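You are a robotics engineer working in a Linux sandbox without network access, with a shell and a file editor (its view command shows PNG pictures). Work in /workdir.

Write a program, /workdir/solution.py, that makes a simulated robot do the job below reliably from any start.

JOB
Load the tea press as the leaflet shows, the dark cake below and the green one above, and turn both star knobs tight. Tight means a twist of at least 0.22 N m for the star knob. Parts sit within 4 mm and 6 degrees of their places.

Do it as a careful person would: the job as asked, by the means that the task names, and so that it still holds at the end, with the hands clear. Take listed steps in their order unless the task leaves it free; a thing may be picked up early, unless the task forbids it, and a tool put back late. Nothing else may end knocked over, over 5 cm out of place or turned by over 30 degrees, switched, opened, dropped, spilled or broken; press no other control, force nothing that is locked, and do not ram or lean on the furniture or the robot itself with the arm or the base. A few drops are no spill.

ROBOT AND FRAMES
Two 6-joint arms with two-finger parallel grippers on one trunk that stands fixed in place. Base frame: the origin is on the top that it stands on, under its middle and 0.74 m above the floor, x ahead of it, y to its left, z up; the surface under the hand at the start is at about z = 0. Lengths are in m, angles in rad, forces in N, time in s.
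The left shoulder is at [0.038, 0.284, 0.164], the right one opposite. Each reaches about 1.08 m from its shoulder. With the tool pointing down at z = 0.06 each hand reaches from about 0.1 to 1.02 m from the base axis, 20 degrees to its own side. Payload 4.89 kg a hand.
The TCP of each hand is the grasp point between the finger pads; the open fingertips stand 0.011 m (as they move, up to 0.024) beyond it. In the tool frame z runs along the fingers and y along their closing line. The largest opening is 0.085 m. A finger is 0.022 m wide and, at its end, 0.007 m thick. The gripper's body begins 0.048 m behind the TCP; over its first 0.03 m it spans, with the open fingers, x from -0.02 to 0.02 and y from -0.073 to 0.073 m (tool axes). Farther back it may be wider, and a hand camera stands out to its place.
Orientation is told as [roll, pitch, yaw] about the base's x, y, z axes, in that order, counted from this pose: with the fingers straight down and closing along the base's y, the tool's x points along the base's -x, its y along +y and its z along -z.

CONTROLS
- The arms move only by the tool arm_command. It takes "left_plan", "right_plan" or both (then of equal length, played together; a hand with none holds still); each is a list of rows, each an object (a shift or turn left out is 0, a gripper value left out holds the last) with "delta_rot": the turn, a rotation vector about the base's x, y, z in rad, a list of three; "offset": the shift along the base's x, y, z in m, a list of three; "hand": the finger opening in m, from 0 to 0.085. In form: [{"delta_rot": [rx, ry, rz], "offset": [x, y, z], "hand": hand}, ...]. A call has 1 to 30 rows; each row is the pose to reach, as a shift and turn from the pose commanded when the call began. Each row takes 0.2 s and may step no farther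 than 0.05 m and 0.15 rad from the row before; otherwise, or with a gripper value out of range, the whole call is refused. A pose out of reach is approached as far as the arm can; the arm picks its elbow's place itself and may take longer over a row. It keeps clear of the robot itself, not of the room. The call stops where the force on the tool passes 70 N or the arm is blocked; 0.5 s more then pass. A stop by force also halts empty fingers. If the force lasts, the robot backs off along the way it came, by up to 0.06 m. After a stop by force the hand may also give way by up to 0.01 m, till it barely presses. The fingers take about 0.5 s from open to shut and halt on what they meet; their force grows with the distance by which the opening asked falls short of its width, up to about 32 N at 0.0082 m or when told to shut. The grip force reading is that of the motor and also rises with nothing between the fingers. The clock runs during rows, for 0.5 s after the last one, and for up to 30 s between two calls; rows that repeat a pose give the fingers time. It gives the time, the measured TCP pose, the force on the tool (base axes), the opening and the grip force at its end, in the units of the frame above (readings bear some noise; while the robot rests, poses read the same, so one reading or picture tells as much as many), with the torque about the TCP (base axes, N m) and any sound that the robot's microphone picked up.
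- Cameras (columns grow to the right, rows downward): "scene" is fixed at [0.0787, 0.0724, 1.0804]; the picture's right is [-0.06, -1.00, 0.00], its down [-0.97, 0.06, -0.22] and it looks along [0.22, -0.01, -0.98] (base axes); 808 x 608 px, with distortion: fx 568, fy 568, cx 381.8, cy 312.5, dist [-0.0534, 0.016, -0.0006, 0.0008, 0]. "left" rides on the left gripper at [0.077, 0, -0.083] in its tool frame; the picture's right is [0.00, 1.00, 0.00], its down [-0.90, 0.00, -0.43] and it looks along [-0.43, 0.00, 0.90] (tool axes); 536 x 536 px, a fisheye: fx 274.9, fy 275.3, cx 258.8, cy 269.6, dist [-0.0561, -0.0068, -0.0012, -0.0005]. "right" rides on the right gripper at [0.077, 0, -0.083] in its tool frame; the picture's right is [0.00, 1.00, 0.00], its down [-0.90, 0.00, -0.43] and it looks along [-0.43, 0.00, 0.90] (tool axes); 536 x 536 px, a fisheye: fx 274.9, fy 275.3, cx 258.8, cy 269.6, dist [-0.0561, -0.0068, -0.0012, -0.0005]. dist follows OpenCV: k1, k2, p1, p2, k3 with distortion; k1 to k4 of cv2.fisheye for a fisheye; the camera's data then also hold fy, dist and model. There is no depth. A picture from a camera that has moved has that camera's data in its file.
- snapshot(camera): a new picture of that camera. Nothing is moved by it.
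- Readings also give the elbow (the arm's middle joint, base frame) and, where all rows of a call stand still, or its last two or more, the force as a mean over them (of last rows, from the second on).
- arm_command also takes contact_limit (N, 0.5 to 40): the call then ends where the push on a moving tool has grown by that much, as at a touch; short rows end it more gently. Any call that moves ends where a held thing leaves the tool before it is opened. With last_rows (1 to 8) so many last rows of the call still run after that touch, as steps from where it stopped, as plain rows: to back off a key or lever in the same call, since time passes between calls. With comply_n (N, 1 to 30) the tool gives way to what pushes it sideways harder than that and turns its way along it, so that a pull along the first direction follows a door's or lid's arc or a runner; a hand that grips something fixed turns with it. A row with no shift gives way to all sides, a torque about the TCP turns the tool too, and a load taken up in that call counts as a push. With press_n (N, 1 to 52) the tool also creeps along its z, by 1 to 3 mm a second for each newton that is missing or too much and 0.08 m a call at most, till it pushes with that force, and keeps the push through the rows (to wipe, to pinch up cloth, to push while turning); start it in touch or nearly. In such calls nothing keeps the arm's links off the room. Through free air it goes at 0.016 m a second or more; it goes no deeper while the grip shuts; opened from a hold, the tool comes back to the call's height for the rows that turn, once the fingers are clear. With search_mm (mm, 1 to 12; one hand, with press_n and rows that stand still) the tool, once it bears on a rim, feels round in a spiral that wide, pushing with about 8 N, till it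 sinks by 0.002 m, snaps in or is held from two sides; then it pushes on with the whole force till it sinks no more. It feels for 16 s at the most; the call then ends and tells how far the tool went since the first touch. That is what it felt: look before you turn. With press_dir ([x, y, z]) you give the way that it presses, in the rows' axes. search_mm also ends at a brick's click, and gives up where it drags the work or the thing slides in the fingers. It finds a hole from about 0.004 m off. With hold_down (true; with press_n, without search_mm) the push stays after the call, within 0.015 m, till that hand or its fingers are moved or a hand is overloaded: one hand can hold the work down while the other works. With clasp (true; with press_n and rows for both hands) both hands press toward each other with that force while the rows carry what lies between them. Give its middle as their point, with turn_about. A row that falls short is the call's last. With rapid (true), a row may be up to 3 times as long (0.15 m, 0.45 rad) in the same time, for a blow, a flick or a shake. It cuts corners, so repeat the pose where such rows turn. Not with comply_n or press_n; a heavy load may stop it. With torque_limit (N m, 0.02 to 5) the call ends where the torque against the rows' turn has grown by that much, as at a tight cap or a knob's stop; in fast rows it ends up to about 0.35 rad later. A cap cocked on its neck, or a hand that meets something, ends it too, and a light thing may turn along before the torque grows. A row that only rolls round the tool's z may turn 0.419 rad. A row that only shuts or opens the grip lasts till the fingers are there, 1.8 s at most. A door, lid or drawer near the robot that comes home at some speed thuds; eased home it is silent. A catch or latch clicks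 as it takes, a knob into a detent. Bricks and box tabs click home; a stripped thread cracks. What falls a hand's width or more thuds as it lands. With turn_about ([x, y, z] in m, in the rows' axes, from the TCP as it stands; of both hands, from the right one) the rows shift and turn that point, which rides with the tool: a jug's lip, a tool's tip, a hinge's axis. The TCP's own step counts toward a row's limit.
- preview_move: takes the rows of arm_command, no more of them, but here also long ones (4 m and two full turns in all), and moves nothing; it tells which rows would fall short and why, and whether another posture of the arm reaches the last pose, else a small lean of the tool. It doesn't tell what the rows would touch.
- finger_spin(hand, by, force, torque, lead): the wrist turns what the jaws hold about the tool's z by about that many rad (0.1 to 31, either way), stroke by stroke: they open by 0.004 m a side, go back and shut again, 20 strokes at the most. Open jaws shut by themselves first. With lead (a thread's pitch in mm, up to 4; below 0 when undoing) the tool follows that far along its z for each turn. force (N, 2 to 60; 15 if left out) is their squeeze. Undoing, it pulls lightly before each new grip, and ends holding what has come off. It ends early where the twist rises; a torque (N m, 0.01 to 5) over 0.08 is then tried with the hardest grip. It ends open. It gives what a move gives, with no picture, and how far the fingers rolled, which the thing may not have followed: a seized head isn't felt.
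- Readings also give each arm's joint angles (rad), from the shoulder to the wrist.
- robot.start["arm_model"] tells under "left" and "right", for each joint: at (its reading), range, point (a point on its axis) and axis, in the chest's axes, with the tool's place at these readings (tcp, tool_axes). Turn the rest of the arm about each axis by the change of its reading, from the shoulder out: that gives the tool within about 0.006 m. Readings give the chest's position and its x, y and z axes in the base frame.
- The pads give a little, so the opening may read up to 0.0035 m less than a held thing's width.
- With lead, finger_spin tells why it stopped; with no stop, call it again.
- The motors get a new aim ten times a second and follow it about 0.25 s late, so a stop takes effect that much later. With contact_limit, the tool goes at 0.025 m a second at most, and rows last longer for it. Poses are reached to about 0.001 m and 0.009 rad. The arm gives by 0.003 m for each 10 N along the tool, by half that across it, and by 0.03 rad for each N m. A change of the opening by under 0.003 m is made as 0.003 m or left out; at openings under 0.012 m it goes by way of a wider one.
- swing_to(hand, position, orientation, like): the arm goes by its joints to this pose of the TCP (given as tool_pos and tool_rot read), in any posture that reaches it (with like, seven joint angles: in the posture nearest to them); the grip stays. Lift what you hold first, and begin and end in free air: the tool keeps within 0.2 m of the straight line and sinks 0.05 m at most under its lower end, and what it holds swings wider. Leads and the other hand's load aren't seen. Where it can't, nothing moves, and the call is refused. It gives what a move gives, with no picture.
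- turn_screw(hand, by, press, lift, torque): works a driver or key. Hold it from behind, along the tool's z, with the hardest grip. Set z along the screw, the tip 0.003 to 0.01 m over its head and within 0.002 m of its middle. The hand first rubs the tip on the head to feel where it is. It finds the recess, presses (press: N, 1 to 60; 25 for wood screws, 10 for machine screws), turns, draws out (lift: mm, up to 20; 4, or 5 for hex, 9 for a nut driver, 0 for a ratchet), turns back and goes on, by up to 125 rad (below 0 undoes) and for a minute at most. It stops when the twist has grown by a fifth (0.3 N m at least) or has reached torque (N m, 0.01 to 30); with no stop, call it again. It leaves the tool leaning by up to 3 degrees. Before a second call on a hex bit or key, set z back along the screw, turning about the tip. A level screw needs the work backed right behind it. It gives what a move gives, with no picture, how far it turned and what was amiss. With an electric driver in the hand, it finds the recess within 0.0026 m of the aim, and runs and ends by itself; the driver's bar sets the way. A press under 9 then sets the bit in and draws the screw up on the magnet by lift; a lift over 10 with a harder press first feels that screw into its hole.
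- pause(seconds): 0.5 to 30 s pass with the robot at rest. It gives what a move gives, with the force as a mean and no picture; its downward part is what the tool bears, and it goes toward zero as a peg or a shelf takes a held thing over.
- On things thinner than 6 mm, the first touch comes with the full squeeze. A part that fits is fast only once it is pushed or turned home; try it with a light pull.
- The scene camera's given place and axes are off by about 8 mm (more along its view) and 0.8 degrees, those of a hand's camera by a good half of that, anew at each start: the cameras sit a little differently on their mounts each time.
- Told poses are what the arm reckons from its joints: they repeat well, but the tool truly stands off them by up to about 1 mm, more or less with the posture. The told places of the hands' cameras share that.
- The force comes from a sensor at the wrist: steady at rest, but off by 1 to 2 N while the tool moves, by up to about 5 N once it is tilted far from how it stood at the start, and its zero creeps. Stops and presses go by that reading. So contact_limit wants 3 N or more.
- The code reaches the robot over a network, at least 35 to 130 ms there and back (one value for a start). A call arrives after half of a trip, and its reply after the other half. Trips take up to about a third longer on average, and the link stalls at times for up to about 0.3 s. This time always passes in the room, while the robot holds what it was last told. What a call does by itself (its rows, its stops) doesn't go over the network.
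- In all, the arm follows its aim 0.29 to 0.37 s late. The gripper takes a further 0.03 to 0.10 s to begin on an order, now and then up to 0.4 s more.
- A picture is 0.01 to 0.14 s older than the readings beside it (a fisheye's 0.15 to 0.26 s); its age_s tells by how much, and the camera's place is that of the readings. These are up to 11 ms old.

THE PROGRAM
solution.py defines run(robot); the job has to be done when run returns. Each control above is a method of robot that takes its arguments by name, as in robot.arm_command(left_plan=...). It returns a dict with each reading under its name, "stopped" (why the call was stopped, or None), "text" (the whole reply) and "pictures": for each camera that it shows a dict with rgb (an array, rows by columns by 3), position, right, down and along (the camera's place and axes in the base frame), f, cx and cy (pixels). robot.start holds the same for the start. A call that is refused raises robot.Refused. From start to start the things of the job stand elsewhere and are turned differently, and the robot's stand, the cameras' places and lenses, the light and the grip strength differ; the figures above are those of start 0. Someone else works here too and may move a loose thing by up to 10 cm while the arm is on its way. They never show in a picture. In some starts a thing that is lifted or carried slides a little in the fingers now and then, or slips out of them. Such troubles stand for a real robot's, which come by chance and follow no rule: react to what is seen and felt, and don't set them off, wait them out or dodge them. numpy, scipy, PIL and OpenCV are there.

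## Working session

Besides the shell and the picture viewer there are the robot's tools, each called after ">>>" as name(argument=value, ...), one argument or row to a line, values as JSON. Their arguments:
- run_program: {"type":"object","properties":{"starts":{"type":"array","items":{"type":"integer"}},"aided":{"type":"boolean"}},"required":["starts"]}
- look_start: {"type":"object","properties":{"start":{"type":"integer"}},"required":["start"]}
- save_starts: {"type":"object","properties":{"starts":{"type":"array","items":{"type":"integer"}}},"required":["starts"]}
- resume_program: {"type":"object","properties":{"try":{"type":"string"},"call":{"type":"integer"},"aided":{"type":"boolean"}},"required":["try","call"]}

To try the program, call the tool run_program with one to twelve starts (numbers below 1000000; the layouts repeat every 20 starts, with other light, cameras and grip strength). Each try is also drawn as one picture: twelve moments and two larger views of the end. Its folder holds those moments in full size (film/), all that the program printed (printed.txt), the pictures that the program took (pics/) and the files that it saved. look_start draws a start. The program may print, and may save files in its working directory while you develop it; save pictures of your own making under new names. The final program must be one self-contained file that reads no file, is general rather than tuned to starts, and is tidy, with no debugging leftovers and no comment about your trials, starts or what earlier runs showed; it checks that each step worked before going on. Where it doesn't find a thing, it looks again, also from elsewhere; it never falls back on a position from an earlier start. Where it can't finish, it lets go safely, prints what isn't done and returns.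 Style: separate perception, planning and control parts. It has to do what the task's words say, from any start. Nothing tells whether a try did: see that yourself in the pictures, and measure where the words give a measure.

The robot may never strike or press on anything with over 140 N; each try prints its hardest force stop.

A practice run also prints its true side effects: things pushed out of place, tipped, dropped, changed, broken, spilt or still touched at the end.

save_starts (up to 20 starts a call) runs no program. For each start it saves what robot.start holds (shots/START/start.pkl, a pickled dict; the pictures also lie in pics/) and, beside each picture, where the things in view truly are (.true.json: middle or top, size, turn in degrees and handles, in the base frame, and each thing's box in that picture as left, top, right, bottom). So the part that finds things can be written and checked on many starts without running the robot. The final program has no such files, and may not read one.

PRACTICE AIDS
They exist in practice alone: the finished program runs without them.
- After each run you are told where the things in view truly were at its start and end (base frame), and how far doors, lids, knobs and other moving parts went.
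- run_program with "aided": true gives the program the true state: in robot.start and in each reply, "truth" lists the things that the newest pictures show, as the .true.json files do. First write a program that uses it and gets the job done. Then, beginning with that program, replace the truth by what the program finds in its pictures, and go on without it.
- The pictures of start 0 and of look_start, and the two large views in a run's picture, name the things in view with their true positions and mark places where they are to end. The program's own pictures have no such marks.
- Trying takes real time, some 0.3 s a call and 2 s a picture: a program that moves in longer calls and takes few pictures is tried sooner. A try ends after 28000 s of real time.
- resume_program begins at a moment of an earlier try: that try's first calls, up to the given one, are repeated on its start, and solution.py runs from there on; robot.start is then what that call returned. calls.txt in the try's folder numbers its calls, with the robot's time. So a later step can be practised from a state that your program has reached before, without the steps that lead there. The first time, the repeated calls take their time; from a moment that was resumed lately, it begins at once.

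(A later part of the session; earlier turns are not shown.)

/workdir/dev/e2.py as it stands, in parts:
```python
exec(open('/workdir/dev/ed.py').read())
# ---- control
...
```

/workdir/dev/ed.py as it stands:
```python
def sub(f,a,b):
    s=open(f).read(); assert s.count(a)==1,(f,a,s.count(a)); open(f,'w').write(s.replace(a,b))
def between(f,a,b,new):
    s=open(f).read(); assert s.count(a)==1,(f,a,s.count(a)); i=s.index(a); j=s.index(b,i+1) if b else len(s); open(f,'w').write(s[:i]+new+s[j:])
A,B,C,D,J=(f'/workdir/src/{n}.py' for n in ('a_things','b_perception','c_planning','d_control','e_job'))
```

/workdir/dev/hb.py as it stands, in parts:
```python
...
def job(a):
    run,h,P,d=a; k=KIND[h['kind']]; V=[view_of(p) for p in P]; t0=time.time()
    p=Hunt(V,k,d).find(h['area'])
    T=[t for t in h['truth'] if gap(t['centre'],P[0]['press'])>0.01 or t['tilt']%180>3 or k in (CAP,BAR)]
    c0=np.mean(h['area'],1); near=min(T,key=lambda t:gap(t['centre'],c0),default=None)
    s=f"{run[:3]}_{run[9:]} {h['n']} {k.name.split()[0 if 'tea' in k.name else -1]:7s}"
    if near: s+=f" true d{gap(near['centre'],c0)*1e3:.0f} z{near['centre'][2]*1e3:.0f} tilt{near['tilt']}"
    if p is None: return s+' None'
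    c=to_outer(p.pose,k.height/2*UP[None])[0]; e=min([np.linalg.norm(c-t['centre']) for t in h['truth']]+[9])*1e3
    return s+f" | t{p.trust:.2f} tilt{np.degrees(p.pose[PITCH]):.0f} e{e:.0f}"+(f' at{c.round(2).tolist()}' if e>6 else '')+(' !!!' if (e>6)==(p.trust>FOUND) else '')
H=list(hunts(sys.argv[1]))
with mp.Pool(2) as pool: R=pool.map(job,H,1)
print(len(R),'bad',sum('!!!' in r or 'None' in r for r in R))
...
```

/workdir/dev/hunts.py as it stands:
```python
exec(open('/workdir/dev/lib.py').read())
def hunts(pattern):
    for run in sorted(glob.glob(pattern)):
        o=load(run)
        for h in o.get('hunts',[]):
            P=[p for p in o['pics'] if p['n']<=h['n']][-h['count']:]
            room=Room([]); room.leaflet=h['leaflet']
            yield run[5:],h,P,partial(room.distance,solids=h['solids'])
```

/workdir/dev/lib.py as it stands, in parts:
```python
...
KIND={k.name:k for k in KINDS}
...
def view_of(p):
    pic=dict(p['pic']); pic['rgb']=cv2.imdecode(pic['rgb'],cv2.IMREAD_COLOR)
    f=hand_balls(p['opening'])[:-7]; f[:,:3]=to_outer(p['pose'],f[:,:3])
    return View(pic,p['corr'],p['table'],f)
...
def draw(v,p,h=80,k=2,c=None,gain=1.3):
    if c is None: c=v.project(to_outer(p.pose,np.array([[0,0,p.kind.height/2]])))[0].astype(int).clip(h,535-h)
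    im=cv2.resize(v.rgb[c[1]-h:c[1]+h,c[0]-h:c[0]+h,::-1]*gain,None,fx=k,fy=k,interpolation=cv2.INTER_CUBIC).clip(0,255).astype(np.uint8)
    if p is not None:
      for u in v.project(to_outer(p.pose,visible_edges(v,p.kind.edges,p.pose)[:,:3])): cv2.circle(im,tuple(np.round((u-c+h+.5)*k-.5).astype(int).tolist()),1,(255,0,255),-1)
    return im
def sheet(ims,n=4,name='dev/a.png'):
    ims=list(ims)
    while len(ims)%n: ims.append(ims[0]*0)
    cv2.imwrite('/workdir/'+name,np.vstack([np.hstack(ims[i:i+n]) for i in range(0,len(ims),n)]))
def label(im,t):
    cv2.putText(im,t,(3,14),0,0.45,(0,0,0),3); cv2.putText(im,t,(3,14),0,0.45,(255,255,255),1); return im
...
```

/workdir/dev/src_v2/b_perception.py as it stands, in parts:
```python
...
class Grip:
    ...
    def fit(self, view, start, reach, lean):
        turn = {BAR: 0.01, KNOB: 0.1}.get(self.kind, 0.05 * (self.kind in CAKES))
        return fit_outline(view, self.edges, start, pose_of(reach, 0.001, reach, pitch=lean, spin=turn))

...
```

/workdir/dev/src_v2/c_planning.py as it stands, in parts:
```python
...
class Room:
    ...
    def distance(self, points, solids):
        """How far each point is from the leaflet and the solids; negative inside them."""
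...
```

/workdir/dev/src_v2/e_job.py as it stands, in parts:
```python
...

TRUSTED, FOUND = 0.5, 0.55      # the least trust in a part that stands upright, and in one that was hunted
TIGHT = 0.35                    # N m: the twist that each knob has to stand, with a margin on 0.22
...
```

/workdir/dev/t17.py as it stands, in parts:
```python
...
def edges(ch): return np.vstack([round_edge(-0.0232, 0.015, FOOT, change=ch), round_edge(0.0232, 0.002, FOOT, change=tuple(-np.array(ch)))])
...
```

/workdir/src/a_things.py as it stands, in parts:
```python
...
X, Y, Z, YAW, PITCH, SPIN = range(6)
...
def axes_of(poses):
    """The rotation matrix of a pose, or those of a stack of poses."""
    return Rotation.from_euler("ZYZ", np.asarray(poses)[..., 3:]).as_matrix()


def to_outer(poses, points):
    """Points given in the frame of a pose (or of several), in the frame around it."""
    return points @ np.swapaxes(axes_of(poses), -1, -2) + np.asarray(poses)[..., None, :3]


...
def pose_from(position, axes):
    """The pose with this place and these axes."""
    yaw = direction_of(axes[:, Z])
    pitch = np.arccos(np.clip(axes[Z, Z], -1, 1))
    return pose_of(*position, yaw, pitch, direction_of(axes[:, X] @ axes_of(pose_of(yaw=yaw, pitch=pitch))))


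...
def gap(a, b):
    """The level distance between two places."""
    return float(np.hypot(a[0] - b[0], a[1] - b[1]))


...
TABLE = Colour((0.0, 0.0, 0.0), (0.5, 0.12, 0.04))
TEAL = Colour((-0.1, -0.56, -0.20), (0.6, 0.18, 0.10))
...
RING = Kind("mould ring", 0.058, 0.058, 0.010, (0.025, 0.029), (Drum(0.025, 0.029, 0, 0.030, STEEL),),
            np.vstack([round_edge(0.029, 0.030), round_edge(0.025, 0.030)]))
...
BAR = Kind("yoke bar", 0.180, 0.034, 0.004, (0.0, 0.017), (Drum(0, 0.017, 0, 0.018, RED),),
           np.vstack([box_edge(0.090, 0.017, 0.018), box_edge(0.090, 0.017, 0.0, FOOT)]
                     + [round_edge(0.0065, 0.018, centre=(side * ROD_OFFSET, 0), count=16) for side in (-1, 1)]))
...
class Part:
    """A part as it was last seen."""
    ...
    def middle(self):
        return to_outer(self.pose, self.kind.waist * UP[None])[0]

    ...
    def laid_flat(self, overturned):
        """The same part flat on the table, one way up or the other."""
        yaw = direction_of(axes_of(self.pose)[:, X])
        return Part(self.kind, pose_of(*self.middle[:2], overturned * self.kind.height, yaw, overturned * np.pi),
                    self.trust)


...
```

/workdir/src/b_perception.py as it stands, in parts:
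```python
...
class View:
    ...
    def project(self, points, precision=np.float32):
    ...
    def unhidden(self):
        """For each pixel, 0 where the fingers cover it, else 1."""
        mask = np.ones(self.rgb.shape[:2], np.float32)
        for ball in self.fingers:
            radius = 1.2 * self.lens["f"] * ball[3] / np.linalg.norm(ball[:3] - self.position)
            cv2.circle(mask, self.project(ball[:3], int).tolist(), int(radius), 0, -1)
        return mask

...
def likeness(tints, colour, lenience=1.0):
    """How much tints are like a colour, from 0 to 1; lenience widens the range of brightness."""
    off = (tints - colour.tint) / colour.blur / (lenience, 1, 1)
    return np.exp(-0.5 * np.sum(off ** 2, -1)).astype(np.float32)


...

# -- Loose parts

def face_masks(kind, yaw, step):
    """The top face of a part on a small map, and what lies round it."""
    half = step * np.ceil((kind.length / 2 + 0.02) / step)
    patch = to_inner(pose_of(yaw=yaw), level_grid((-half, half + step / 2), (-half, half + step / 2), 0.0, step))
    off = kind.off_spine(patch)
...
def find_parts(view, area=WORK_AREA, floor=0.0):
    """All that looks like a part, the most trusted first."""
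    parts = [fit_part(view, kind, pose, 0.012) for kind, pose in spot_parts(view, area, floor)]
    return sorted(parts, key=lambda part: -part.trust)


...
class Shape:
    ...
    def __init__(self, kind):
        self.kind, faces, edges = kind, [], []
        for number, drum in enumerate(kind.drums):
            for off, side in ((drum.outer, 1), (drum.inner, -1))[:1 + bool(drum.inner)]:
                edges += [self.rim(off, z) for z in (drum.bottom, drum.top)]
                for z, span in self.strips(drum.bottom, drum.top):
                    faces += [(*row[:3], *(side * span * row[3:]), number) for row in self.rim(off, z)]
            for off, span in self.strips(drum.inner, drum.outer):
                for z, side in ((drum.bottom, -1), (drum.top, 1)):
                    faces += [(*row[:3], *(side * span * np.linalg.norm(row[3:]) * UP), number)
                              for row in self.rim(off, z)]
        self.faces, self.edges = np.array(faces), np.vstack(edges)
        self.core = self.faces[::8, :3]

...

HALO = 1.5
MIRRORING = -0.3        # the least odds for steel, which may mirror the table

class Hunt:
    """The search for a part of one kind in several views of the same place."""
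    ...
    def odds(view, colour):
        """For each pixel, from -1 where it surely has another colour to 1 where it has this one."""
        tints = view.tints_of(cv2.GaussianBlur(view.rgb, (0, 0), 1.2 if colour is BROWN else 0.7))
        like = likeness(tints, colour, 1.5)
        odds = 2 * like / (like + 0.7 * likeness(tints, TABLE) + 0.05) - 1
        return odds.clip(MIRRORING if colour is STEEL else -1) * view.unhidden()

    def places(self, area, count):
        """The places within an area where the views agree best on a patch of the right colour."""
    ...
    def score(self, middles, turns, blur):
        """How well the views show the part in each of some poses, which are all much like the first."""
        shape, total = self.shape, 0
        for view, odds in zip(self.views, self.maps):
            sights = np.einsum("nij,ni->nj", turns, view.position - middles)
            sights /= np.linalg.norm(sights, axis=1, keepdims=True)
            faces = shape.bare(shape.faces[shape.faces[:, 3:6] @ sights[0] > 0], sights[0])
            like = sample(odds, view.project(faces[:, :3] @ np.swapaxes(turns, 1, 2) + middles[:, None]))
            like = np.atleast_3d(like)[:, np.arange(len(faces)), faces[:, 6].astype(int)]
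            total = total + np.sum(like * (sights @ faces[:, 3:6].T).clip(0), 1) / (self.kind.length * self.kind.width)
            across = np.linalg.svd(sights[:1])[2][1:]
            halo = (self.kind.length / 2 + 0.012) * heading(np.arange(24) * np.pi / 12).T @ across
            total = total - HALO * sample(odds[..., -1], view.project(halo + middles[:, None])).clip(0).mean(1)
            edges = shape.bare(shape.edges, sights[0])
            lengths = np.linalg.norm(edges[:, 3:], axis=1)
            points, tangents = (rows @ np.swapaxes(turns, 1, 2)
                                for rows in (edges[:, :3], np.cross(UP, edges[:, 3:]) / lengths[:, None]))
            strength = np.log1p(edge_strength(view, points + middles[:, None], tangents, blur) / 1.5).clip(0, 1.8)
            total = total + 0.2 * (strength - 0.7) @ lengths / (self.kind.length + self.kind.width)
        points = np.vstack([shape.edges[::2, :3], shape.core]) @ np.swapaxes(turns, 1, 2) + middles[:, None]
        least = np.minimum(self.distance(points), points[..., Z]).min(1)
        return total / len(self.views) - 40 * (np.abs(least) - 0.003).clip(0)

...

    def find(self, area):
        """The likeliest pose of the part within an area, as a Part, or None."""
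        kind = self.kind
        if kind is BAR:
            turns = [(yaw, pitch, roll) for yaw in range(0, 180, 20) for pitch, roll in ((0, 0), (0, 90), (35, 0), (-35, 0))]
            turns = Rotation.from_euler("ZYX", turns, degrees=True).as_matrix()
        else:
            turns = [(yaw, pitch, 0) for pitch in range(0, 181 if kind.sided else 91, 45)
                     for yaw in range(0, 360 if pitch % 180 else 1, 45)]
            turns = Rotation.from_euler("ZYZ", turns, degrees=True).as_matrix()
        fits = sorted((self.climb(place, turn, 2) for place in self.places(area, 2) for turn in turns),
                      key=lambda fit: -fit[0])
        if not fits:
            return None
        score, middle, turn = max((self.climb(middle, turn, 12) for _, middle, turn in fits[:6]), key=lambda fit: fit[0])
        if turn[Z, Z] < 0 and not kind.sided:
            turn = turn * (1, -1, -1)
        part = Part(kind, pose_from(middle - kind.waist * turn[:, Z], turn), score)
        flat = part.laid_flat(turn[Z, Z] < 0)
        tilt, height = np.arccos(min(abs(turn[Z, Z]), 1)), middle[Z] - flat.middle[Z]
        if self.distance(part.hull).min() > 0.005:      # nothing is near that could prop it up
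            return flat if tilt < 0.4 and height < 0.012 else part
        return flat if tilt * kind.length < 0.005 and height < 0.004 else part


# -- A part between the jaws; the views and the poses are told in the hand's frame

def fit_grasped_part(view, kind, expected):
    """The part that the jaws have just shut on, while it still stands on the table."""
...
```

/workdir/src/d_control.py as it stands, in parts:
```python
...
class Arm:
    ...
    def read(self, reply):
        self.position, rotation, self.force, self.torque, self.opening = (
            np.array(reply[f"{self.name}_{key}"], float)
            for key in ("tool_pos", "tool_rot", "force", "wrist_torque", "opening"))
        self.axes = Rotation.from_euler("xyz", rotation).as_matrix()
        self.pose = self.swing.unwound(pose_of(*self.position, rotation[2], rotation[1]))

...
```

```bash
cd /workdir; grep HUNT runs/022_start45/log.txt | cut -c1-120 | sed -n '1,30p'; grep HUNT runs/022_start41/log.txt | cut -c1-120 | tail -18 | head -5;  grep HUNT runs/022_start42/log.txt | cut -c1-120
```

```text
[88 147] NOTE HUNT [0.049 0.053 0.057] tilt 51 t0.41 | err [-183. -229.   42.] true tilt 0 3s
[97 168] NOTE HUNT [-0.106  0.078  0.029] tilt 63 t0.81 | err [-338. -204.   14.] true tilt 0 4s
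[109 191] NOTE HUNT [-0.132 -0.132  0.028] tilt 79 t0.75 | err [-494.   -5.   13.] true tilt 0 4s
[140 280] NOTE HUNT [-0.035 -0.062  0.067] tilt 60 t0.03 | err [-397.   65.   52.] true tilt 0 4s
[196 344] NOTE HUNT [ 0.365 -0.127  0.017] tilt 12 t0.60 | err [3. 0. 2.] true tilt 0 4s
[205 362] NOTE HUNT [ 0.496 -0.115  0.049] tilt 58 t0.48 | err [134.  12.  34.] true tilt 0 4s
[214 380] NOTE HUNT [ 0.364 -0.127  0.015] tilt 6 t0.76 | err [ 2. -0.  0.] true tilt 0 4s
[230 416] NOTE HUNT [ 0.236 -0.159  0.019] tilt 8 t0.76 | err [2. 2. 4.] true tilt 0 3s
[239 433] NOTE HUNT [ 0.056 -0.045  0.066] tilt 60 t0.03 | err [-178.  116.   51.] true tilt 0 3s
[303 536] NOTE HUNT [ 0.1   -0.053  0.012] tilt 0 t1.42 | err [ 1.  1. -0.] true tilt 0 4s
[369 654] NOTE HUNT [0.45  0.033 0.008] tilt 0 t1.06 | err [ 1.  1. -0.] true tilt 0 2s
[389 685] NOTE HUNT [0.451 0.04  0.008] tilt 0 t1.08 | err [ 0. -1. -1.] true tilt 0 2s
[427 746] NOTE HUNT [0.072 0.174 0.012] tilt 0 t1.41 | err [1. 1. 0.] true tilt 0 4s
[475 836] NOTE HUNT [0.437 0.397 0.008] tilt 179 t1.93 | err [ 1.  1. -3.] true tilt 0 5s
[498 887] NOTE HUNT [0.394 0.384 0.029] tilt 89 t0.81 | err [ 1.  1. -0.] true tilt 90 5s
[521 939] NOTE HUNT [0.447 0.397 0.009] tilt 179 t1.91 | err [ 1.  2. -2.] true tilt 0 5s
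[544 984] NOTE HUNT [0.433 0.419 0.025] tilt 126 t0.33 | err [ 0.  2. -4.] true tilt 90 6s
[565 1025] NOTE HUNT [0.434 0.414 0.025] tilt 120 t0.33 | err [ 1. -3. -4.] true tilt 90 6s
[595 1079] NOTE HUNT [0.433 0.416 0.025] tilt 122 t0.31 | err [ 0. -1. -4.] true tilt 90 5s
[645 1191] NOTE HUNT [0.433 0.416 0.027] tilt 122 t0.24 | err [ 0. -1. -2.] true tilt 90 7s
[654 1211] NOTE HUNT [0.434 0.419 0.026] tilt 126 t0.38 | err [ 1.  2. -3.] true tilt 90 6s
[663 1232] NOTE HUNT [0.434 0.416 0.025] tilt 122 t0.35 | err [ 1. -1. -4.] true tilt 90 6s
[672 1252] NOTE HUNT [0.433 0.419 0.029] tilt 94 t0.64 | err [0. 2. 0.] true tilt 90 6s
[692 1296] NOTE HUNT [0.441 0.389 0.009] tilt 178 t1.91 | err [ 1.  1. -2.] true tilt 0 6s
[716 1350] NOTE HUNT [0.391 0.391 0.026] tilt 118 t0.31 | err [ 3.  4. -3.] true tilt 90 7s
[754 1418] NOTE HUNT [0.441 0.361 0.015] tilt 168 t1.86 | err [1. 1. 4.] true tilt 180 6s
[779 1472] NOTE HUNT [0.446 0.472 0.014] tilt 165 t1.85 | err [1. 2. 3.] true tilt 180 6s
[799 1521] NOTE HUNT [0.443 0.47  0.013] tilt 167 t1.87 | err [1. 2. 2.] true tilt 180 6s
[822 1571] NOTE HUNT [0.353 0.359 0.012] tilt 175 t1.92 | err [ 0. -0.  1.] true tilt 180 6s
[845 1624] NOTE HUNT [0.355 0.346 0.015] tilt 169 t1.91 | err [1. 3. 4.] true tilt 180 6s
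[286 507] NOTE HUNT [ 0.442 -0.08   0.008] tilt 0 t1.04 | err [ 1.  1. -0.] true tilt 0 1s
[358 632] NOTE HUNT [0.058 0.029 0.034] tilt 87 t0.04 | err [5. 2. 5.] true tilt 93 5s
[406 735] NOTE HUNT [0.055 0.027 0.031] tilt 85 t0.07 | err [ 2. -0.  2.] true tilt 93 6s
[415 756] NOTE HUNT [0.057 0.03  0.032] tilt 87 t-0.09 | err [4. 3. 3.] true tilt 93 5s
[424 777] NOTE HUNT [0.056 0.028 0.038] tilt 88 t0.14 | err [3. 1. 9.] true tilt 93 6s
[128 195] NOTE HUNT [ 0.481 -0.189  0.012] tilt 0 t1.54 | err [-0.  1.  0.] true tilt 0 6s
[137 214] NOTE HUNT [ 0.481 -0.189  0.012] tilt 0 t1.51 | err [-0.  1.  0.] true tilt 0 5s
[199 304] NOTE HUNT [ 0.33  -0.099  0.024] tilt 89 t0.63 | err [-1.  1. -0.] true tilt 90 2s
[220 343] NOTE HUNT [ 0.365 -0.166  0.008] tilt 0 t1.07 | err [-1.  1. -0.] true tilt 180 2s
[265 420] NOTE HUNT [0.409 0.317 0.012] tilt 0 t1.45 | err [-1. -0.  0.] true tilt 0 4s
[310 509] NOTE HUNT [0.171 0.209 0.015] tilt 169 t1.86 | err [-1.  1.  4.] true tilt 180 6s
[332 556] NOTE HUNT [0.268 0.235 0.015] tilt 167 t1.79 | err [0. 0. 4.] true tilt 180 5s
[354 598] NOTE HUNT [0.354 0.235 0.012] tilt 172 t1.78 | err [1. 1. 1.] true tilt 180 6s
[375 644] NOTE HUNT [0.429 0.247 0.015] tilt 175 t1.80 | err [-1.  1.  4.] true tilt 180 5s
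[401 712] NOTE HUNT [0.447 0.336 0.014] tilt 172 t1.82 | err [-1.  0.  3.] true tilt 180 6s
[423 760] NOTE HUNT [0.484 0.414 0.013] tilt 166 t1.84 | err [-1.  1.  2.] true tilt 180 5s
[445 804] NOTE HUNT [0.494 0.448 0.014] tilt 166 t1.81 | err [-2.  1.  3.] true tilt 180 6s
[467 853] NOTE HUNT [0.486 0.455 0.013] tilt 167 t1.82 | err [-0.  0.  2.] true tilt 180 5s
[490 905] NOTE HUNT [0.479 0.436 0.014] tilt 165 t1.88 | err [-1.  0.  3.] true tilt 180 6s
[513 955] NOTE HUNT [0.491 0.444 0.016] tilt 168 t1.82 | err [-1. -1.  5.] true tilt 180 6s
[534 1003] NOTE HUNT [0.489 0.444 0.014] tilt 166 t1.83 | err [-2. -0.  3.] true tilt 180 5s
[557 1054] NOTE HUNT [0.483 0.454 0.015] tilt 164 t1.80 | err [-1.  0.  4.] true tilt 180 6s
[580 1105] NOTE HUNT [0.485 0.442 0.016] tilt 173 t1.85 | err [-1. -1.  5.] true tilt 180 6s
[603 1157] NOTE HUNT [0.491 0.445 0.017] tilt 172 t1.82 | err [-1. -0.  6.] true tilt 180 7s
[626 1209] NOTE HUNT [0.484 0.453 0.016] tilt 172 t1.81 | err [-2. -1.  5.] true tilt 180 6s
[648 1252] NOTE HUNT [0.435 0.473 0.014] tilt 164 t1.92 | err [0. 1. 3.] true tilt 180 8s
[668 1294] NOTE HUNT [0.475 0.485 0.014] tilt 167 t1.85 | err [-0.  1.  3.] true tilt 180 6s
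[690 1345] NOTE HUNT [0.483 0.457 0.014] tilt 166 t1.83 | err [-2.  0.  3.] true tilt 180 6s
[712 1391] NOTE HUNT [0.485 0.453 0.016] tilt 172 t1.84 | err [-1. -0.  5.] true tilt 180 6s
[734 1440] NOTE HUNT [0.479 0.443 0.014] tilt 163 t1.83 | err [-2.  0.  3.] true tilt 180 7s
[757 1493] NOTE HUNT [0.489 0.444 0.015] tilt 168 t1.82 | err [-2.  0.  4.] true tilt 180 6s
[778 1541] NOTE HUNT [0.485 0.455 0.013] tilt 167 t1.82 | err [-0.  1.  2.] true tilt 180 6s
[801 1594] NOTE HUNT [0.484 0.453 0.016] tilt 167 t1.80 | err [-2. -0.  5.] true tilt 180 6s
[822 1642] NOTE HUNT [0.475 0.439 0.015] tilt 166 t1.87 | err [-2.  0.  4.] true tilt 180 6s
[845 1693] NOTE HUNT [0.484 0.452 0.016] tilt 172 t1.84 | err [-1. -1.  5.] true tilt 180 5s
[868 1744] NOTE HUNT [0.486 0.455 0.012] tilt 175 t1.81 | err [1. 1. 1.] true tilt 180 6s
[889 1794] NOTE HUNT [0.489 0.444 0.016] tilt 175 t1.82 | err [-2. -0.  5.] true tilt 180 6s
```

```bash
cd /workdir; cat > dev/t18.py <<'E'
exec(open('/workdir/dev/hunts.py').read())
ims=[]
for run,h,P,d in hunts('runs/022_start4[125]'):
    if (run[-2:],h['n']) in (('45',498),('42',199),('45',205),('41',406)):
        k=KIND[h['kind']]; c=min(h['truth'],key=lambda t:gap(t['centre'],np.mean(h['area'],1)))['centre']
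        V=[view_of(p) for p in P]; H=Hunt(V,k,d)
        for v,m in zip(V,H.maps):
            u=v.project(np.array([c]))[0].astype(int).clip(70,465)
            ims.append(label(cv2.resize(draw(v,None,h=70,k=2,c=u,gain=1.1),(200,200),interpolation=cv2.INTER_AREA),f"{run[-2:]} {h['n']}"))
            o=((np.atleast_3d(m)[u[1]-70:u[1]+70,u[0]-70:u[0]+70,-1]+1)*127).astype(np.uint8)
            ims.append(cv2.resize(np.dstack([o]*3),(200,200)))
v=V[0]; ims.append(cv2.resize((v.rgb[...,::-1]*(0.5+0.5*v.unhidden()[...,None])+40*(1-v.unhidden()[...,None])).astype(np.uint8),(200,200)))
sheet(ims,6)
E
python3 dev/t18.py
```

```text
(no output)
```

View /workdir/dev/a.png

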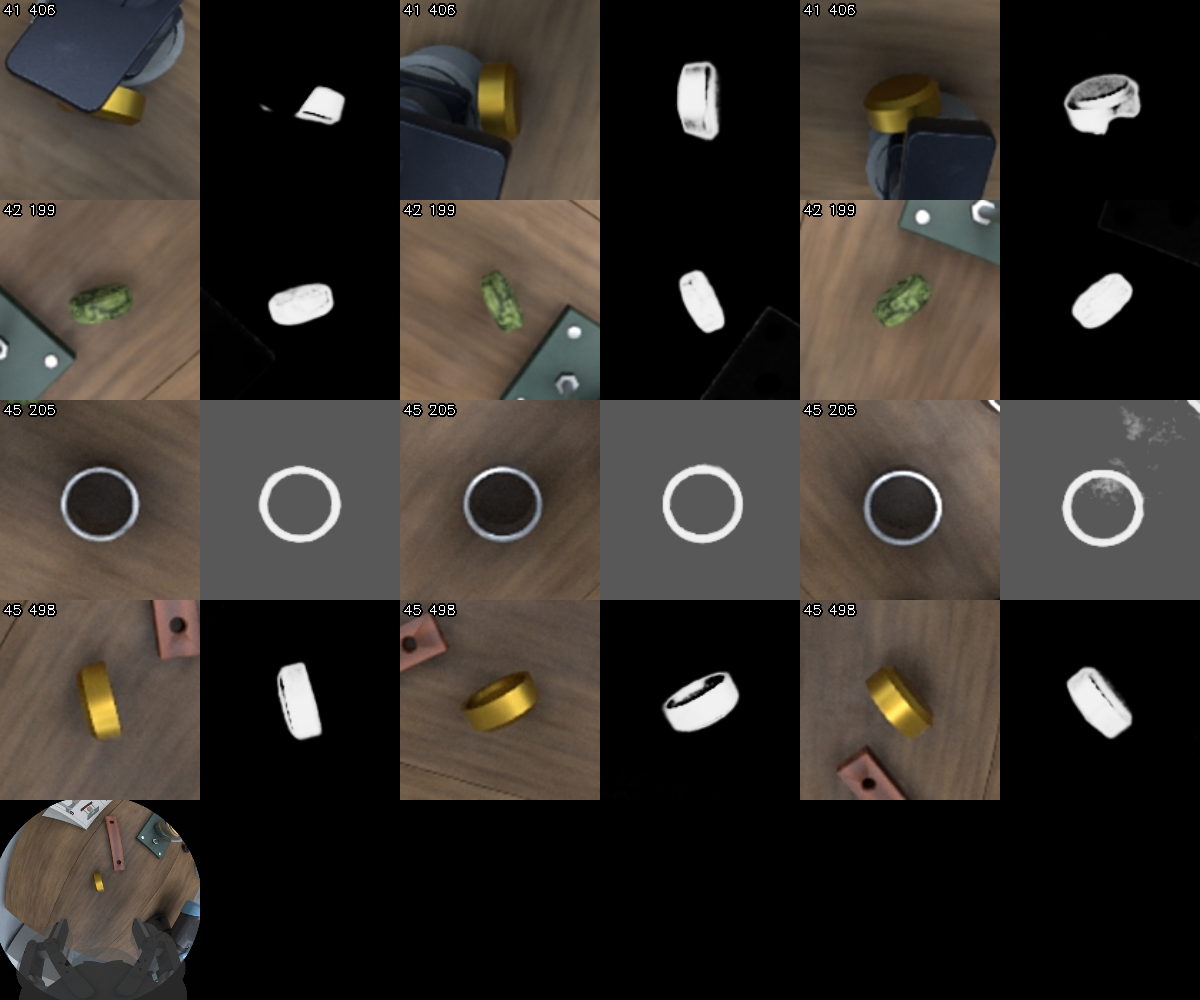

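```bash
cd /workdir; cat > dev/e3.py <<'E'
exec(open('/workdir/dev/ed.py').read())
between(B,'''        points = np.vstack([shape.edges[::2, :3], shape.core])''','''    def find(self, area):''','''        return total / len(self.views) - 40 * (np.abs(self.gaps(middles, turns)) - 0.003).clip(0)

    def gaps(self, middles, turns):
        """How far the part is, in each of some poses, from the table and all that stands on it."""
        points = self.shape.skin @ np.swapaxes(turns, 1, 2) + middles[:, None]
        return np.minimum(self.distance(points), points[..., Z]).min(1)

    def climb(self, middle, turn, rounds):
        """Better a pose by drawing new ones like the best; returns its score, its middle and its axes."""
        chance = np.random.default_rng(0)
        spans = np.array([self.kind.length / 6] * 2 + [0.008] + [0.25] * 3)
        changes = chance.normal(size=(160, 6)) * spans
        changes[0] = 0
        for number in range(rounds):
            turns = Rotation.from_rotvec(changes[:, 3:]).as_matrix() @ turn
            changes[:, Z] -= self.gaps(middle + changes[:, :3], turns)
            scores = self.score(middle + changes[:, :3], turns, (3.0, 2.0, 1.3, 0.8)[min(number // 2, 3)])
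            order = np.argsort(-scores)[:20]
            best = changes[order]
            changes = best[0] + chance.normal(size=(160, 20)) @ (best - best[0]) / np.sqrt(20)
            changes[0] = best[0]
        return scores.max(), middle + best[0, :3], turns[order[0]]

''')
sub(B,'self.core = self.faces[::8, :3]','self.skin = np.vstack([self.edges[::3, :3], self.faces[::23, :3]])')
sub(B,'''    def find(self, area):
        """The likeliest pose of the part within an area, as a Part, or None."""''','''    def find(self, area, hints=()):
        """The likeliest pose of the part within an area or near some hinted places, as a Part, or None."""''')
sub(B,'''        fits = sorted((self.climb(place, turn, 2) for place in self.places(area, 2) for turn in turns),
                      key=lambda fit: -fit[0])
''','''        places = self.places(area, 2)
        places += [hint for hint in hints if all(np.linalg.norm(hint - place) > 0.015 for place in places)]
        fits = sorted((self.climb(place, turn, 2) for place in places for turn in turns), key=lambda fit: -fit[0])
''')
sub('dev/hb.py',"H=list(hunts(sys.argv[1]))","H=list(hunts(sys.argv[1]))\nif os.environ.get('SUB'): H=[a for a in H if f'{a[0][-2:]}:{a[1][\"n\"]}' in os.environ['SUB'].split()]")
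sub('dev/hb.py',"p=Hunt(V,k,d).find(h['area'])","p=Hunt(V,k,d).find(h['area'],[q.middle for q in find_parts(V[1],h['area']) if q.kind is k and q.trust>0.5][:1] if k is RING else [])")
sub('dev/hb.py',"""+(' !!!' if""","""+f' {time.time()-t0:.0f}s'+(' !!!' if""")
E
python3 dev/e3.py; export SUB="35:96 36:301 41:406 42:199 45:88 45:196 45:205 45:230 45:498 45:544 45:565 45:645 45:716 45:845 35:505 35:379 35:448 42:310"; time ALL=1 python3 dev/hb.py 'runs/022_*'
```

```text
18 bad 9
022_35 96 ring    true d43 z15 tilt180 | t1.05 tilt0 e1 5s
022_35 379 knob    true d360 z12 tilt0 | t0.51 tilt92 e362 at[0.4, 0.18, 0.02] 4s
022_35 448 knob    true d1 z12 tilt0 | t0.91 tilt180 e119 at[0.24, -0.53, 0.01] 4s !!!
022_35 505 knob    true d118 z12 tilt0 | t-0.20 tilt57 e211 at[0.26, -0.07, 0.19] 4s
022_36 301 knob    true d3 z21 tilt90 | t0.50 tilt91 e2 4s !!!
022_41 406 cap     true d4 z29 tilt93 | t-0.18 tilt87 e14 at[0.06, 0.03, 0.04] 8s
022_42 199 green   true d13 z24 tilt90 | t0.35 tilt89 e1 2s !!!
022_42 310 cap     true d70 z11 tilt180 | t1.85 tilt180 e2 8s
022_45 88 ring    true d61 z15 tilt0 | t0.98 tilt0 e1 6s
022_45 196 ring    true d2 z15 tilt0 | t0.98 tilt0 e2 5s
022_45 205 ring    true d3 z15 tilt0 | t0.84 tilt0 e1 5s
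022_45 230 ring    true d45 z15 tilt0 | t0.44 tilt7 e33 at[0.24, -0.16, 0.05] 5s
022_45 498 cap     true d6 z29 tilt90 | t0.28 tilt133 e5 7s !!!
022_45 544 cap     true d7 z29 tilt90 | t0.23 tilt126 e3 7s !!!
022_45 565 cap     true d36 z29 tilt90 | t0.19 tilt120 e4 7s !!!
022_45 645 cap     true d24 z29 tilt90 | t0.18 tilt121 e3 7s !!!
022_45 716 cap     true d1 z29 tilt90 | t0.40 tilt138 e6 8s !!!
022_45 845 cap     true d60 z11 tilt180 | t1.87 tilt177 e9 at[0.36, 0.35, 0.02] 7s !!!
good [0.18, 0.19, 0.23, 0.28, 0.35, 0.4, 0.5, 0.84, 0.98, 0.98, 1.05, 1.85]
real	0m55.543s
user	1m43.377s
sys	0m0.493s
```

```bash
cd /workdir; cat > dev/t18.py <<'E'
exec(open('/workdir/dev/hunts.py').read())
np.set_printoptions(precision=3)
for run,h,P,d in hunts('runs/022_start4[125]'):
    if (run[-2:],h['n']) in (('45',498),('42',199),('45',544)):
        k=KIND[h['kind']]; t=min(h['truth'],key=lambda t:gap(t['centre'],np.mean(h['area'],1))); c=np.array(t['centre'])
        V=[view_of(p) for p in P]; H=Hunt(V,k,d); print(run,h['n'],c,H.places(h['area'],2))
        for HALO in (1.5,0):
            R=[]
            for yaw in range(0,360,10):
                T=Rotation.from_euler('ZYZ',[[yaw,90,0]],degrees=True).as_matrix()
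                R.append((H.score(c[None],T,0.8)[0],yaw))
            print(HALO,sorted(R)[::-1][:3])
        T=Rotation.from_euler('ZYZ',[max(R)[1],90,0],degrees=True).as_matrix()
        s,m,T=H.climb(c,T,12); print(s,m-c,np.degrees(np.arccos(T[2,2])))
E
python3 dev/t18.py
```

```text
022_start42 199 [ 0.331 -0.1    0.024] [array([ 0.333, -0.098,  0.024]), array([ 0.338, -0.078,  0.012])]
1.5 [(np.float64(0.33223726923175567), 150), (np.float64(0.16725522476926932), 140), (np.float64(0.11350805993790541), 330)]
0 [(np.float64(0.5718677385242295), 330), (np.float64(0.5718537725499065), 150), (np.float64(0.45168213246758265), 140)]
0.6300526510225035 [-0.     0.001 -0.001] 89.51464948670309
022_start45 498 [0.393 0.383 0.029] [array([0.399, 0.383, 0.012]), array([0.374, 0.388, 0.024])]
1.5 [(np.float64(0.12874575248487535), 230), (np.float64(0.0687323289311088), 220), (np.float64(0.04149113441442206), 50)]
0 [(np.float64(0.39923552021319425), 50), (np.float64(0.3939725735895608), 230), (np.float64(0.3457307345863339), 220)]
0.7982585655799627 [0.002 0.001 0.   ] 89.7864656193055
022_start45 544 [0.433 0.417 0.029] [array([0.435, 0.421, 0.012]), array([0.41 , 0.426, 0.012])]
1.5 [(np.float64(0.32942804066691517), 270), (np.float64(0.0002392450500897277), 90), (np.float64(-0.11336224001183302), 260)]
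0 [(np.float64(0.5575035946404311), 270), (np.float64(0.2295724570283663), 90), (np.float64(0.1122849611288886), 260)]
0.6106424345662567 [ 0.001 -0.    -0.   ] 90.21148596868373
```

```bash
cd /workdir; cat > dev/e3.py <<'E'
exec(open('/workdir/dev/ed.py').read())
sub(B,"across = np.linalg.svd(sights[:1])[2][1:]","across = np.linalg.svd(view.position - middles[:1])[2][1:]")
E
python3 dev/e3.py; export SUB="36:301 41:406 42:199 45:230 45:498 45:544 45:565 45:645 45:716 45:845 45:595 45:654 45:663 45:672"; time ALL=1 python3 dev/hb.py 'runs/022_*'
```

```text
14 bad 10
022_36 301 knob    true d3 z21 tilt90 | t0.68 tilt91 e2 4s
022_41 406 cap     true d4 z29 tilt93 | t-0.11 tilt83 e25 at[0.06, 0.02, 0.05] 7s
022_42 199 green   true d13 z24 tilt90 | t0.63 tilt90 e1 2s
022_45 230 ring    true d45 z15 tilt0 | t0.47 tilt5 e32 at[0.24, -0.16, 0.05] 6s
022_45 498 cap     true d6 z29 tilt90 | t0.31 tilt121 e4 7s !!!
022_45 544 cap     true d7 z29 tilt90 | t0.34 tilt126 e3 7s !!!
022_45 565 cap     true d36 z29 tilt90 | t0.32 tilt119 e4 7s !!!
022_45 595 cap     true d24 z29 tilt90 | t0.40 tilt130 e3 7s !!!
022_45 645 cap     true d24 z29 tilt90 | t0.25 tilt121 e3 7s !!!
022_45 654 cap     true d3 z29 tilt90 | t0.38 tilt126 e3 8s !!!
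022_45 663 cap     true d25 z29 tilt90 | t0.35 tilt122 e4 8s !!!
022_45 672 cap     true d48 z29 tilt90 | t0.22 tilt120 e3 8s !!!
022_45 716 cap     true d1 z29 tilt90 | t0.49 tilt135 e4 8s !!!
022_45 845 cap     true d60 z11 tilt180 | t1.86 tilt158 e9 at[0.36, 0.34, 0.02] 7s !!!
good [0.22, 0.25, 0.31, 0.32, 0.34, 0.35, 0.38, 0.4, 0.49, 0.63, 0.68]
real	0m50.793s
user	1m32.789s
sys	0m0.360s
```

```bash
cd /workdir; cat > dev/e3.py <<'E'
exec(open('/workdir/dev/ed.py').read())
between(B,'''    def climb(self, middle, turn, rounds):''','''

# -- A part between the jaws''','''    def climb(self, middle, turn, blurs, tilt=0.0):
        """Better a pose by drawing new ones like the best, and rest each on what is below; returns a Part."""
        chance, count = np.random.default_rng(0), 160 if tilt else 80
        spans = np.array([self.kind.length / 6] * 2 + [0.008, tilt, tilt, 0.25])
        changes = chance.normal(size=(count, 6)) * spans
        changes[0] = 0
        for blur in blurs:
            turns = Rotation.from_rotvec(changes[:, 3:]).as_matrix() @ turn
            changes[:, Z] -= self.gaps(middle + changes[:, :3], turns)
            scores = self.score(middle + changes[:, :3], turns, blur)
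            order = np.argsort(-scores)[:count // 8]
            best = changes[order]
            changes = best[0] + chance.normal(size=(count, len(best))) @ (best - best[0]) / np.sqrt(len(best))
            changes[0] = best[0]
        turn = turns[order[0]]
        if turn[Z, Z] < 0 and not self.kind.sided:
            turn = turn * (1, -1, -1)
        return Part(self.kind, pose_from(middle + best[0, :3] - self.kind.waist * turn[:, Z], turn), scores.max())

    def refine(self, part, tilt):
        return self.climb(part.middle, axes_of(part.pose), np.repeat((2.0, 1.3, 0.8), (2, 2, 6)), tilt)

    def find(self, area, hints=()):
        """The likeliest pose of the part within an area or near some hinted places, as a Part, or None."""
        kind = self.kind
        if kind is BAR:
            turns = [(yaw, *tilt) for yaw in range(0, 180, 20) for tilt in ((0, 0), (0, 90), (35, 0), (-35, 0))]
            turns = Rotation.from_euler("ZYX", turns, degrees=True).as_matrix()
        else:
            turns = [(yaw, pitch, 0) for pitch in range(0, 181 if kind.sided else 91, 45)
                     for yaw in range(0, 360 if pitch % 180 else 1, 45)]
            turns = Rotation.from_euler("ZYZ", turns, degrees=True).as_matrix()
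        places = self.places(area, 2)
        places += [hint for hint in hints if all(np.linalg.norm(hint - place) > 0.015 for place in places)]
        if not places:
            return None
        fits = sorted((self.climb(place, turn, (3.0, 2.0, 2.0)) for place in places for turn in turns), key=distrust)
        part = min((self.refine(fit, 0.2) for fit in fits[:6]), key=distrust)
        overturned = part.pose[PITCH] > np.pi / 2
        level = self.refine(part.laid_flat(overturned), 0.0)
        flat = level.laid_flat(overturned)
        return flat if level.trust > part.trust - 0.2 and level.middle[Z] < flat.middle[Z] + 0.003 else part
''')
sub(B,'''    return sorted(parts, key=lambda part: -part.trust)
''','''    return sorted(parts, key=distrust)
''')
sub(B,'''# -- Loose parts
''','''# -- Loose parts

def distrust(part):
    return -part.trust

''')
E
python3 dev/e3.py; export SUB="36:301 41:406 42:199 45:230 45:498 45:544 45:565 45:645 45:716 45:845 45:595 45:654 45:663 45:672"; time ALL=1 python3 dev/hb.py 'runs/022_*'
```

```text
14 bad 5
022_36 301 knob    true d3 z21 tilt90 | t0.68 tilt90 e2 4s
022_41 406 cap     true d4 z29 tilt93 | t-0.14 tilt87 e21 at[0.06, 0.03, 0.05] 6s
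022_42 199 green   true d13 z24 tilt90 | t0.63 tilt89 e1 2s
022_45 230 ring    true d45 z15 tilt0 | t0.43 tilt13 e36 at[0.24, -0.16, 0.05] 5s
022_45 498 cap     true d6 z29 tilt90 | t0.80 tilt90 e2 6s
022_45 544 cap     true d7 z29 tilt90 | t0.53 tilt92 e4 6s !!!
022_45 565 cap     true d36 z29 tilt90 | t0.47 tilt86 e2 6s !!!
022_45 595 cap     true d24 z29 tilt90 | t0.64 tilt91 e1 6s
022_45 645 cap     true d24 z29 tilt90 | t0.55 tilt91 e1 6s
022_45 654 cap     true d3 z29 tilt90 | t0.38 tilt126 e3 6s !!!
022_45 663 cap     true d25 z29 tilt90 | t0.35 tilt122 e4 6s !!!
022_45 672 cap     true d48 z29 tilt90 | t0.64 tilt95 e2 6s
022_45 716 cap     true d1 z29 tilt90 | t0.78 tilt90 e1 6s
022_45 845 cap     true d60 z11 tilt180 | t1.86 tilt17 e10 at[0.35, 0.34, 0.02] 6s !!!
good [0.35, 0.38, 0.47, 0.53, 0.55, 0.63, 0.64, 0.64, 0.68, 0.78, 0.8]
real	0m41.225s
user	1m17.402s
sys	0m0.333s
```

```bash
cd /workdir; cat > dev/e3.py <<'E'
exec(open('/workdir/dev/ed.py').read())
sub(B,'''        odds = 2 * like / (like + 0.7 * likeness(tints, TABLE) + 0.05) - 1
''','''        ground = 0.7 * (likeness(tints, TABLE) + likeness(tints, TEAL))
        odds = (like - ground - 0.02) / (like + ground + 0.05)
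''')
sub(J,"TRUSTED, FOUND = 0.5, 0.55 ","TRUSTED, FOUND = 0.5, 0.45 ")
E
python3 dev/e3.py; export SUB="36:301 41:406 42:199 45:230 45:498 45:544 45:565 45:645 45:716 45:845 45:595 45:654 45:663 45:672 35:505 35:379 35:524 35:540 45:97 45:109 45:140 45:239 41:433 41:500"; time ALL=1 python3 dev/hb.py 'runs/022_*'
```

```text
24 bad 5
022_35 379 knob    true d360 z12 tilt0 | t0.69 tilt92 e361 at[0.4, 0.18, 0.02] 3s !!!
022_35 505 knob    true d118 z12 tilt0 | t0.14 tilt15 e194 at[0.27, -0.06, 0.16] 4s
022_35 524 knob    true d227 z12 tilt0 | t0.52 tilt180 e118 at[0.24, -0.53, 0.01] 3s !!!
022_35 540 knob    true d448 z12 tilt0 | t-0.08 tilt46 e434 at[0.11, 0.34, 0.11] 3s
022_36 301 knob    true d3 z21 tilt90 | t0.73 tilt91 e2 3s
022_41 406 cap     true d4 z29 tilt93 | t0.20 tilt89 e62 at[0.04, 0.04, 0.09] 6s
022_41 433 cap     true d596 z29 tilt93 | t0.02 tilt115 e586 at[0.61, -0.14, 0.12] 6s
022_41 500 cap     true d596 z29 tilt93 | t0.36 tilt81 e540 at[0.56, -0.14, 0.06] 6s
022_42 199 green   true d13 z24 tilt90 | t0.66 tilt90 e1 2s
022_45 97 ring    true d293 z15 tilt0 | t0.75 tilt0 e2 4s
022_45 109 ring    true d395 z15 tilt0 | t0.10 tilt83 e446 at[-0.06, -0.05, 0.13] 4s
022_45 140 ring    true d494 z15 tilt0 | t-0.06 tilt89 e542 at[-0.12, -0.37, 0.03] 4s
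022_45 230 ring    true d45 z15 tilt0 | t0.43 tilt18 e38 at[0.24, -0.15, 0.05] 4s
022_45 239 ring    true d2 z15 tilt0 | t0.84 tilt0 e2 4s
022_45 498 cap     true d6 z29 tilt90 | t0.87 tilt89 e2 6s
022_45 544 cap     true d7 z29 tilt90 | t0.45 tilt126 e3 6s
022_45 565 cap     true d36 z29 tilt90 | t0.53 tilt86 e2 6s
022_45 595 cap     true d24 z29 tilt90 | t0.41 tilt121 e3 6s !!!
022_45 645 cap     true d24 z29 tilt90 | t0.63 tilt91 e1 6s
022_45 654 cap     true d3 z29 tilt90 | t0.48 tilt126 e4 6s
022_45 663 cap     true d25 z29 tilt90 | t0.44 tilt122 e4 6s !!!
022_45 672 cap     true d48 z29 tilt90 | t0.72 tilt94 e2 6s
022_45 716 cap     true d1 z29 tilt90 | t0.84 tilt90 e1 6s
022_45 845 cap     true d60 z11 tilt180 | t1.91 tilt17 e10 at[0.35, 0.34, 0.02] 6s !!!
good [0.41, 0.44, 0.45, 0.48, 0.53, 0.63, 0.66, 0.72, 0.73, 0.75, 0.84, 0.84]
real	0m59.680s
user	1m54.602s
sys	0m0.461s
```

```bash
cd /workdir; cat > dev/e3.py <<'E'
exec(open('/workdir/dev/ed.py').read())
between(B,'''        kind = self.kind
        if kind is BAR:
            turns = [(yaw, *tilt)''','''        overturned = part.pose[PITCH]''','''        places = self.places(area, 2)
        places += [hint for hint in hints if all(np.linalg.norm(hint - place) > 0.015 for place in places)]
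        if not places:
            return None
        fits = [min((self.climb(place, turn, (3.0, 2.0, 2.0)) for place in places for turn in turns), key=distrust)
                for turns in ways_to_lie(self.kind)]
        part = min((self.refine(self.refine(fit, 0.0), 0.2) for fit in fits), key=distrust)
''')
sub(B,'''HALO = 1.5
''','''def ways_to_lie(kind):
    """For each of a few tilts, the axes of a part that has it and points this way or that."""
    if kind is BAR:
        turns = [[(yaw, *tilt) for yaw in range(0, 180, 20)] for tilt in ((0, 0), (0, 90), (35, 0), (-35, 0))]
    else:
        turns = [[(yaw, pitch, 0) for yaw in range(0, 360 if pitch % 180 else 1, 30 if pitch == 90 else 45)]
                 for pitch in range(0, 181 if kind.sided else 91, 45)]
    return [Rotation.from_euler("ZYX", row, degrees=True).as_matrix() for row in turns]


''')
sub(B,'HALO * ','1.5 * ')
E
python3 dev/e3.py; export SUB="36:301 42:199 45:498 45:544 45:565 45:645 45:716 45:845 45:595 45:654 45:663 45:672"; time ALL=1 python3 dev/hb.py 'runs/022_*' 2>&1 | tail -15
```

```text
12 bad 1
022_36 301 knob    true d3 z21 tilt90 | t0.73 tilt91 e2 4s
022_42 199 green   true d13 z24 tilt90 | t0.65 tilt90 e1 2s
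022_45 498 cap     true d6 z29 tilt90 | t0.86 tilt90 e2 7s
022_45 544 cap     true d7 z29 tilt90 | t0.61 tilt92 e4 7s
022_45 565 cap     true d36 z29 tilt90 | t0.52 tilt86 e2 7s
022_45 595 cap     true d24 z29 tilt90 | t0.72 tilt90 e1 7s
022_45 645 cap     true d24 z29 tilt90 | t0.63 tilt91 e1 7s
022_45 654 cap     true d3 z29 tilt90 | t0.63 tilt92 e4 7s
022_45 663 cap     true d25 z29 tilt90 | t0.69 tilt90 e1 7s
022_45 672 cap     true d48 z29 tilt90 | t0.48 tilt84 e3 7s
022_45 716 cap     true d1 z29 tilt90 | t0.84 tilt90 e1 7s
022_45 845 cap     true d60 z11 tilt180 | t1.90 tilt18 e10 at[0.35, 0.34, 0.02] 7s !!!
good [0.48, 0.52, 0.61, 0.63, 0.63, 0.65, 0.69, 0.72, 0.73, 0.84, 0.86]
real	0m38.992s
user	1m13.310s
sys	0m0.332s
```

```bash
cd /workdir; cat > dev/t18.py <<'E'
exec(open('/workdir/dev/hunts.py').read())
np.set_printoptions(precision=3); ims=[]
for run,h,P,d in hunts('runs/022_start45'):
    if h['n'] in (498,544,565,595,645,672,716):
        k=KIND[h['kind']]
        V=[view_of(p) for p in P]; H=Hunt(V,k,d); p=H.find(h['area'])
        turn=axes_of(p.pose)*(1,-1,-1)
        q=H.refine(H.refine(Part(k,pose_from(p.middle-k.waist*turn[:,Z],turn)),0.0),0.2)
        print(h['n'],[(round(x.trust,2),np.degrees(x.pose[3:5]).round().tolist()) for x in (p,q)])
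        if h['n'] in (498,544,716):
          for v in V:
            c=v.project(p.middle[None])[0].astype(int).clip(45,490); im=draw(v,None,h=45,k=3,c=c)
            u=(v.project(to_outer(p.pose,np.array([[0,0,0.022],[0,0,0.04]])))-c+45.5)*3
            cv2.line(im,u[0].astype(int).tolist(),u[1].astype(int).tolist(),(255,0,255),2); ims.append(im)
sheet(ims,3)
E
python3 dev/t18.py
```

```text
498 [(np.float64(0.86), [45.0, 90.0]), (np.float64(0.6), [-135.0, 89.0])]
544 [(np.float64(0.61), [89.0, 92.0]), (np.float64(0.69), [-91.0, 90.0])]
565 [(np.float64(0.52), [90.0, 86.0]), (np.float64(0.69), [-91.0, 94.0])]
595 [(np.float64(0.72), [-91.0, 90.0]), (np.float64(0.49), [90.0, 84.0])]
645 [(np.float64(0.63), [-90.0, 91.0]), (np.float64(0.45), [89.0, 84.0])]
672 [(np.float64(0.48), [88.0, 84.0]), (np.float64(0.72), [-91.0, 94.0])]
716 [(np.float64(0.84), [45.0, 90.0]), (np.float64(0.58), [-134.0, 88.0])]
```

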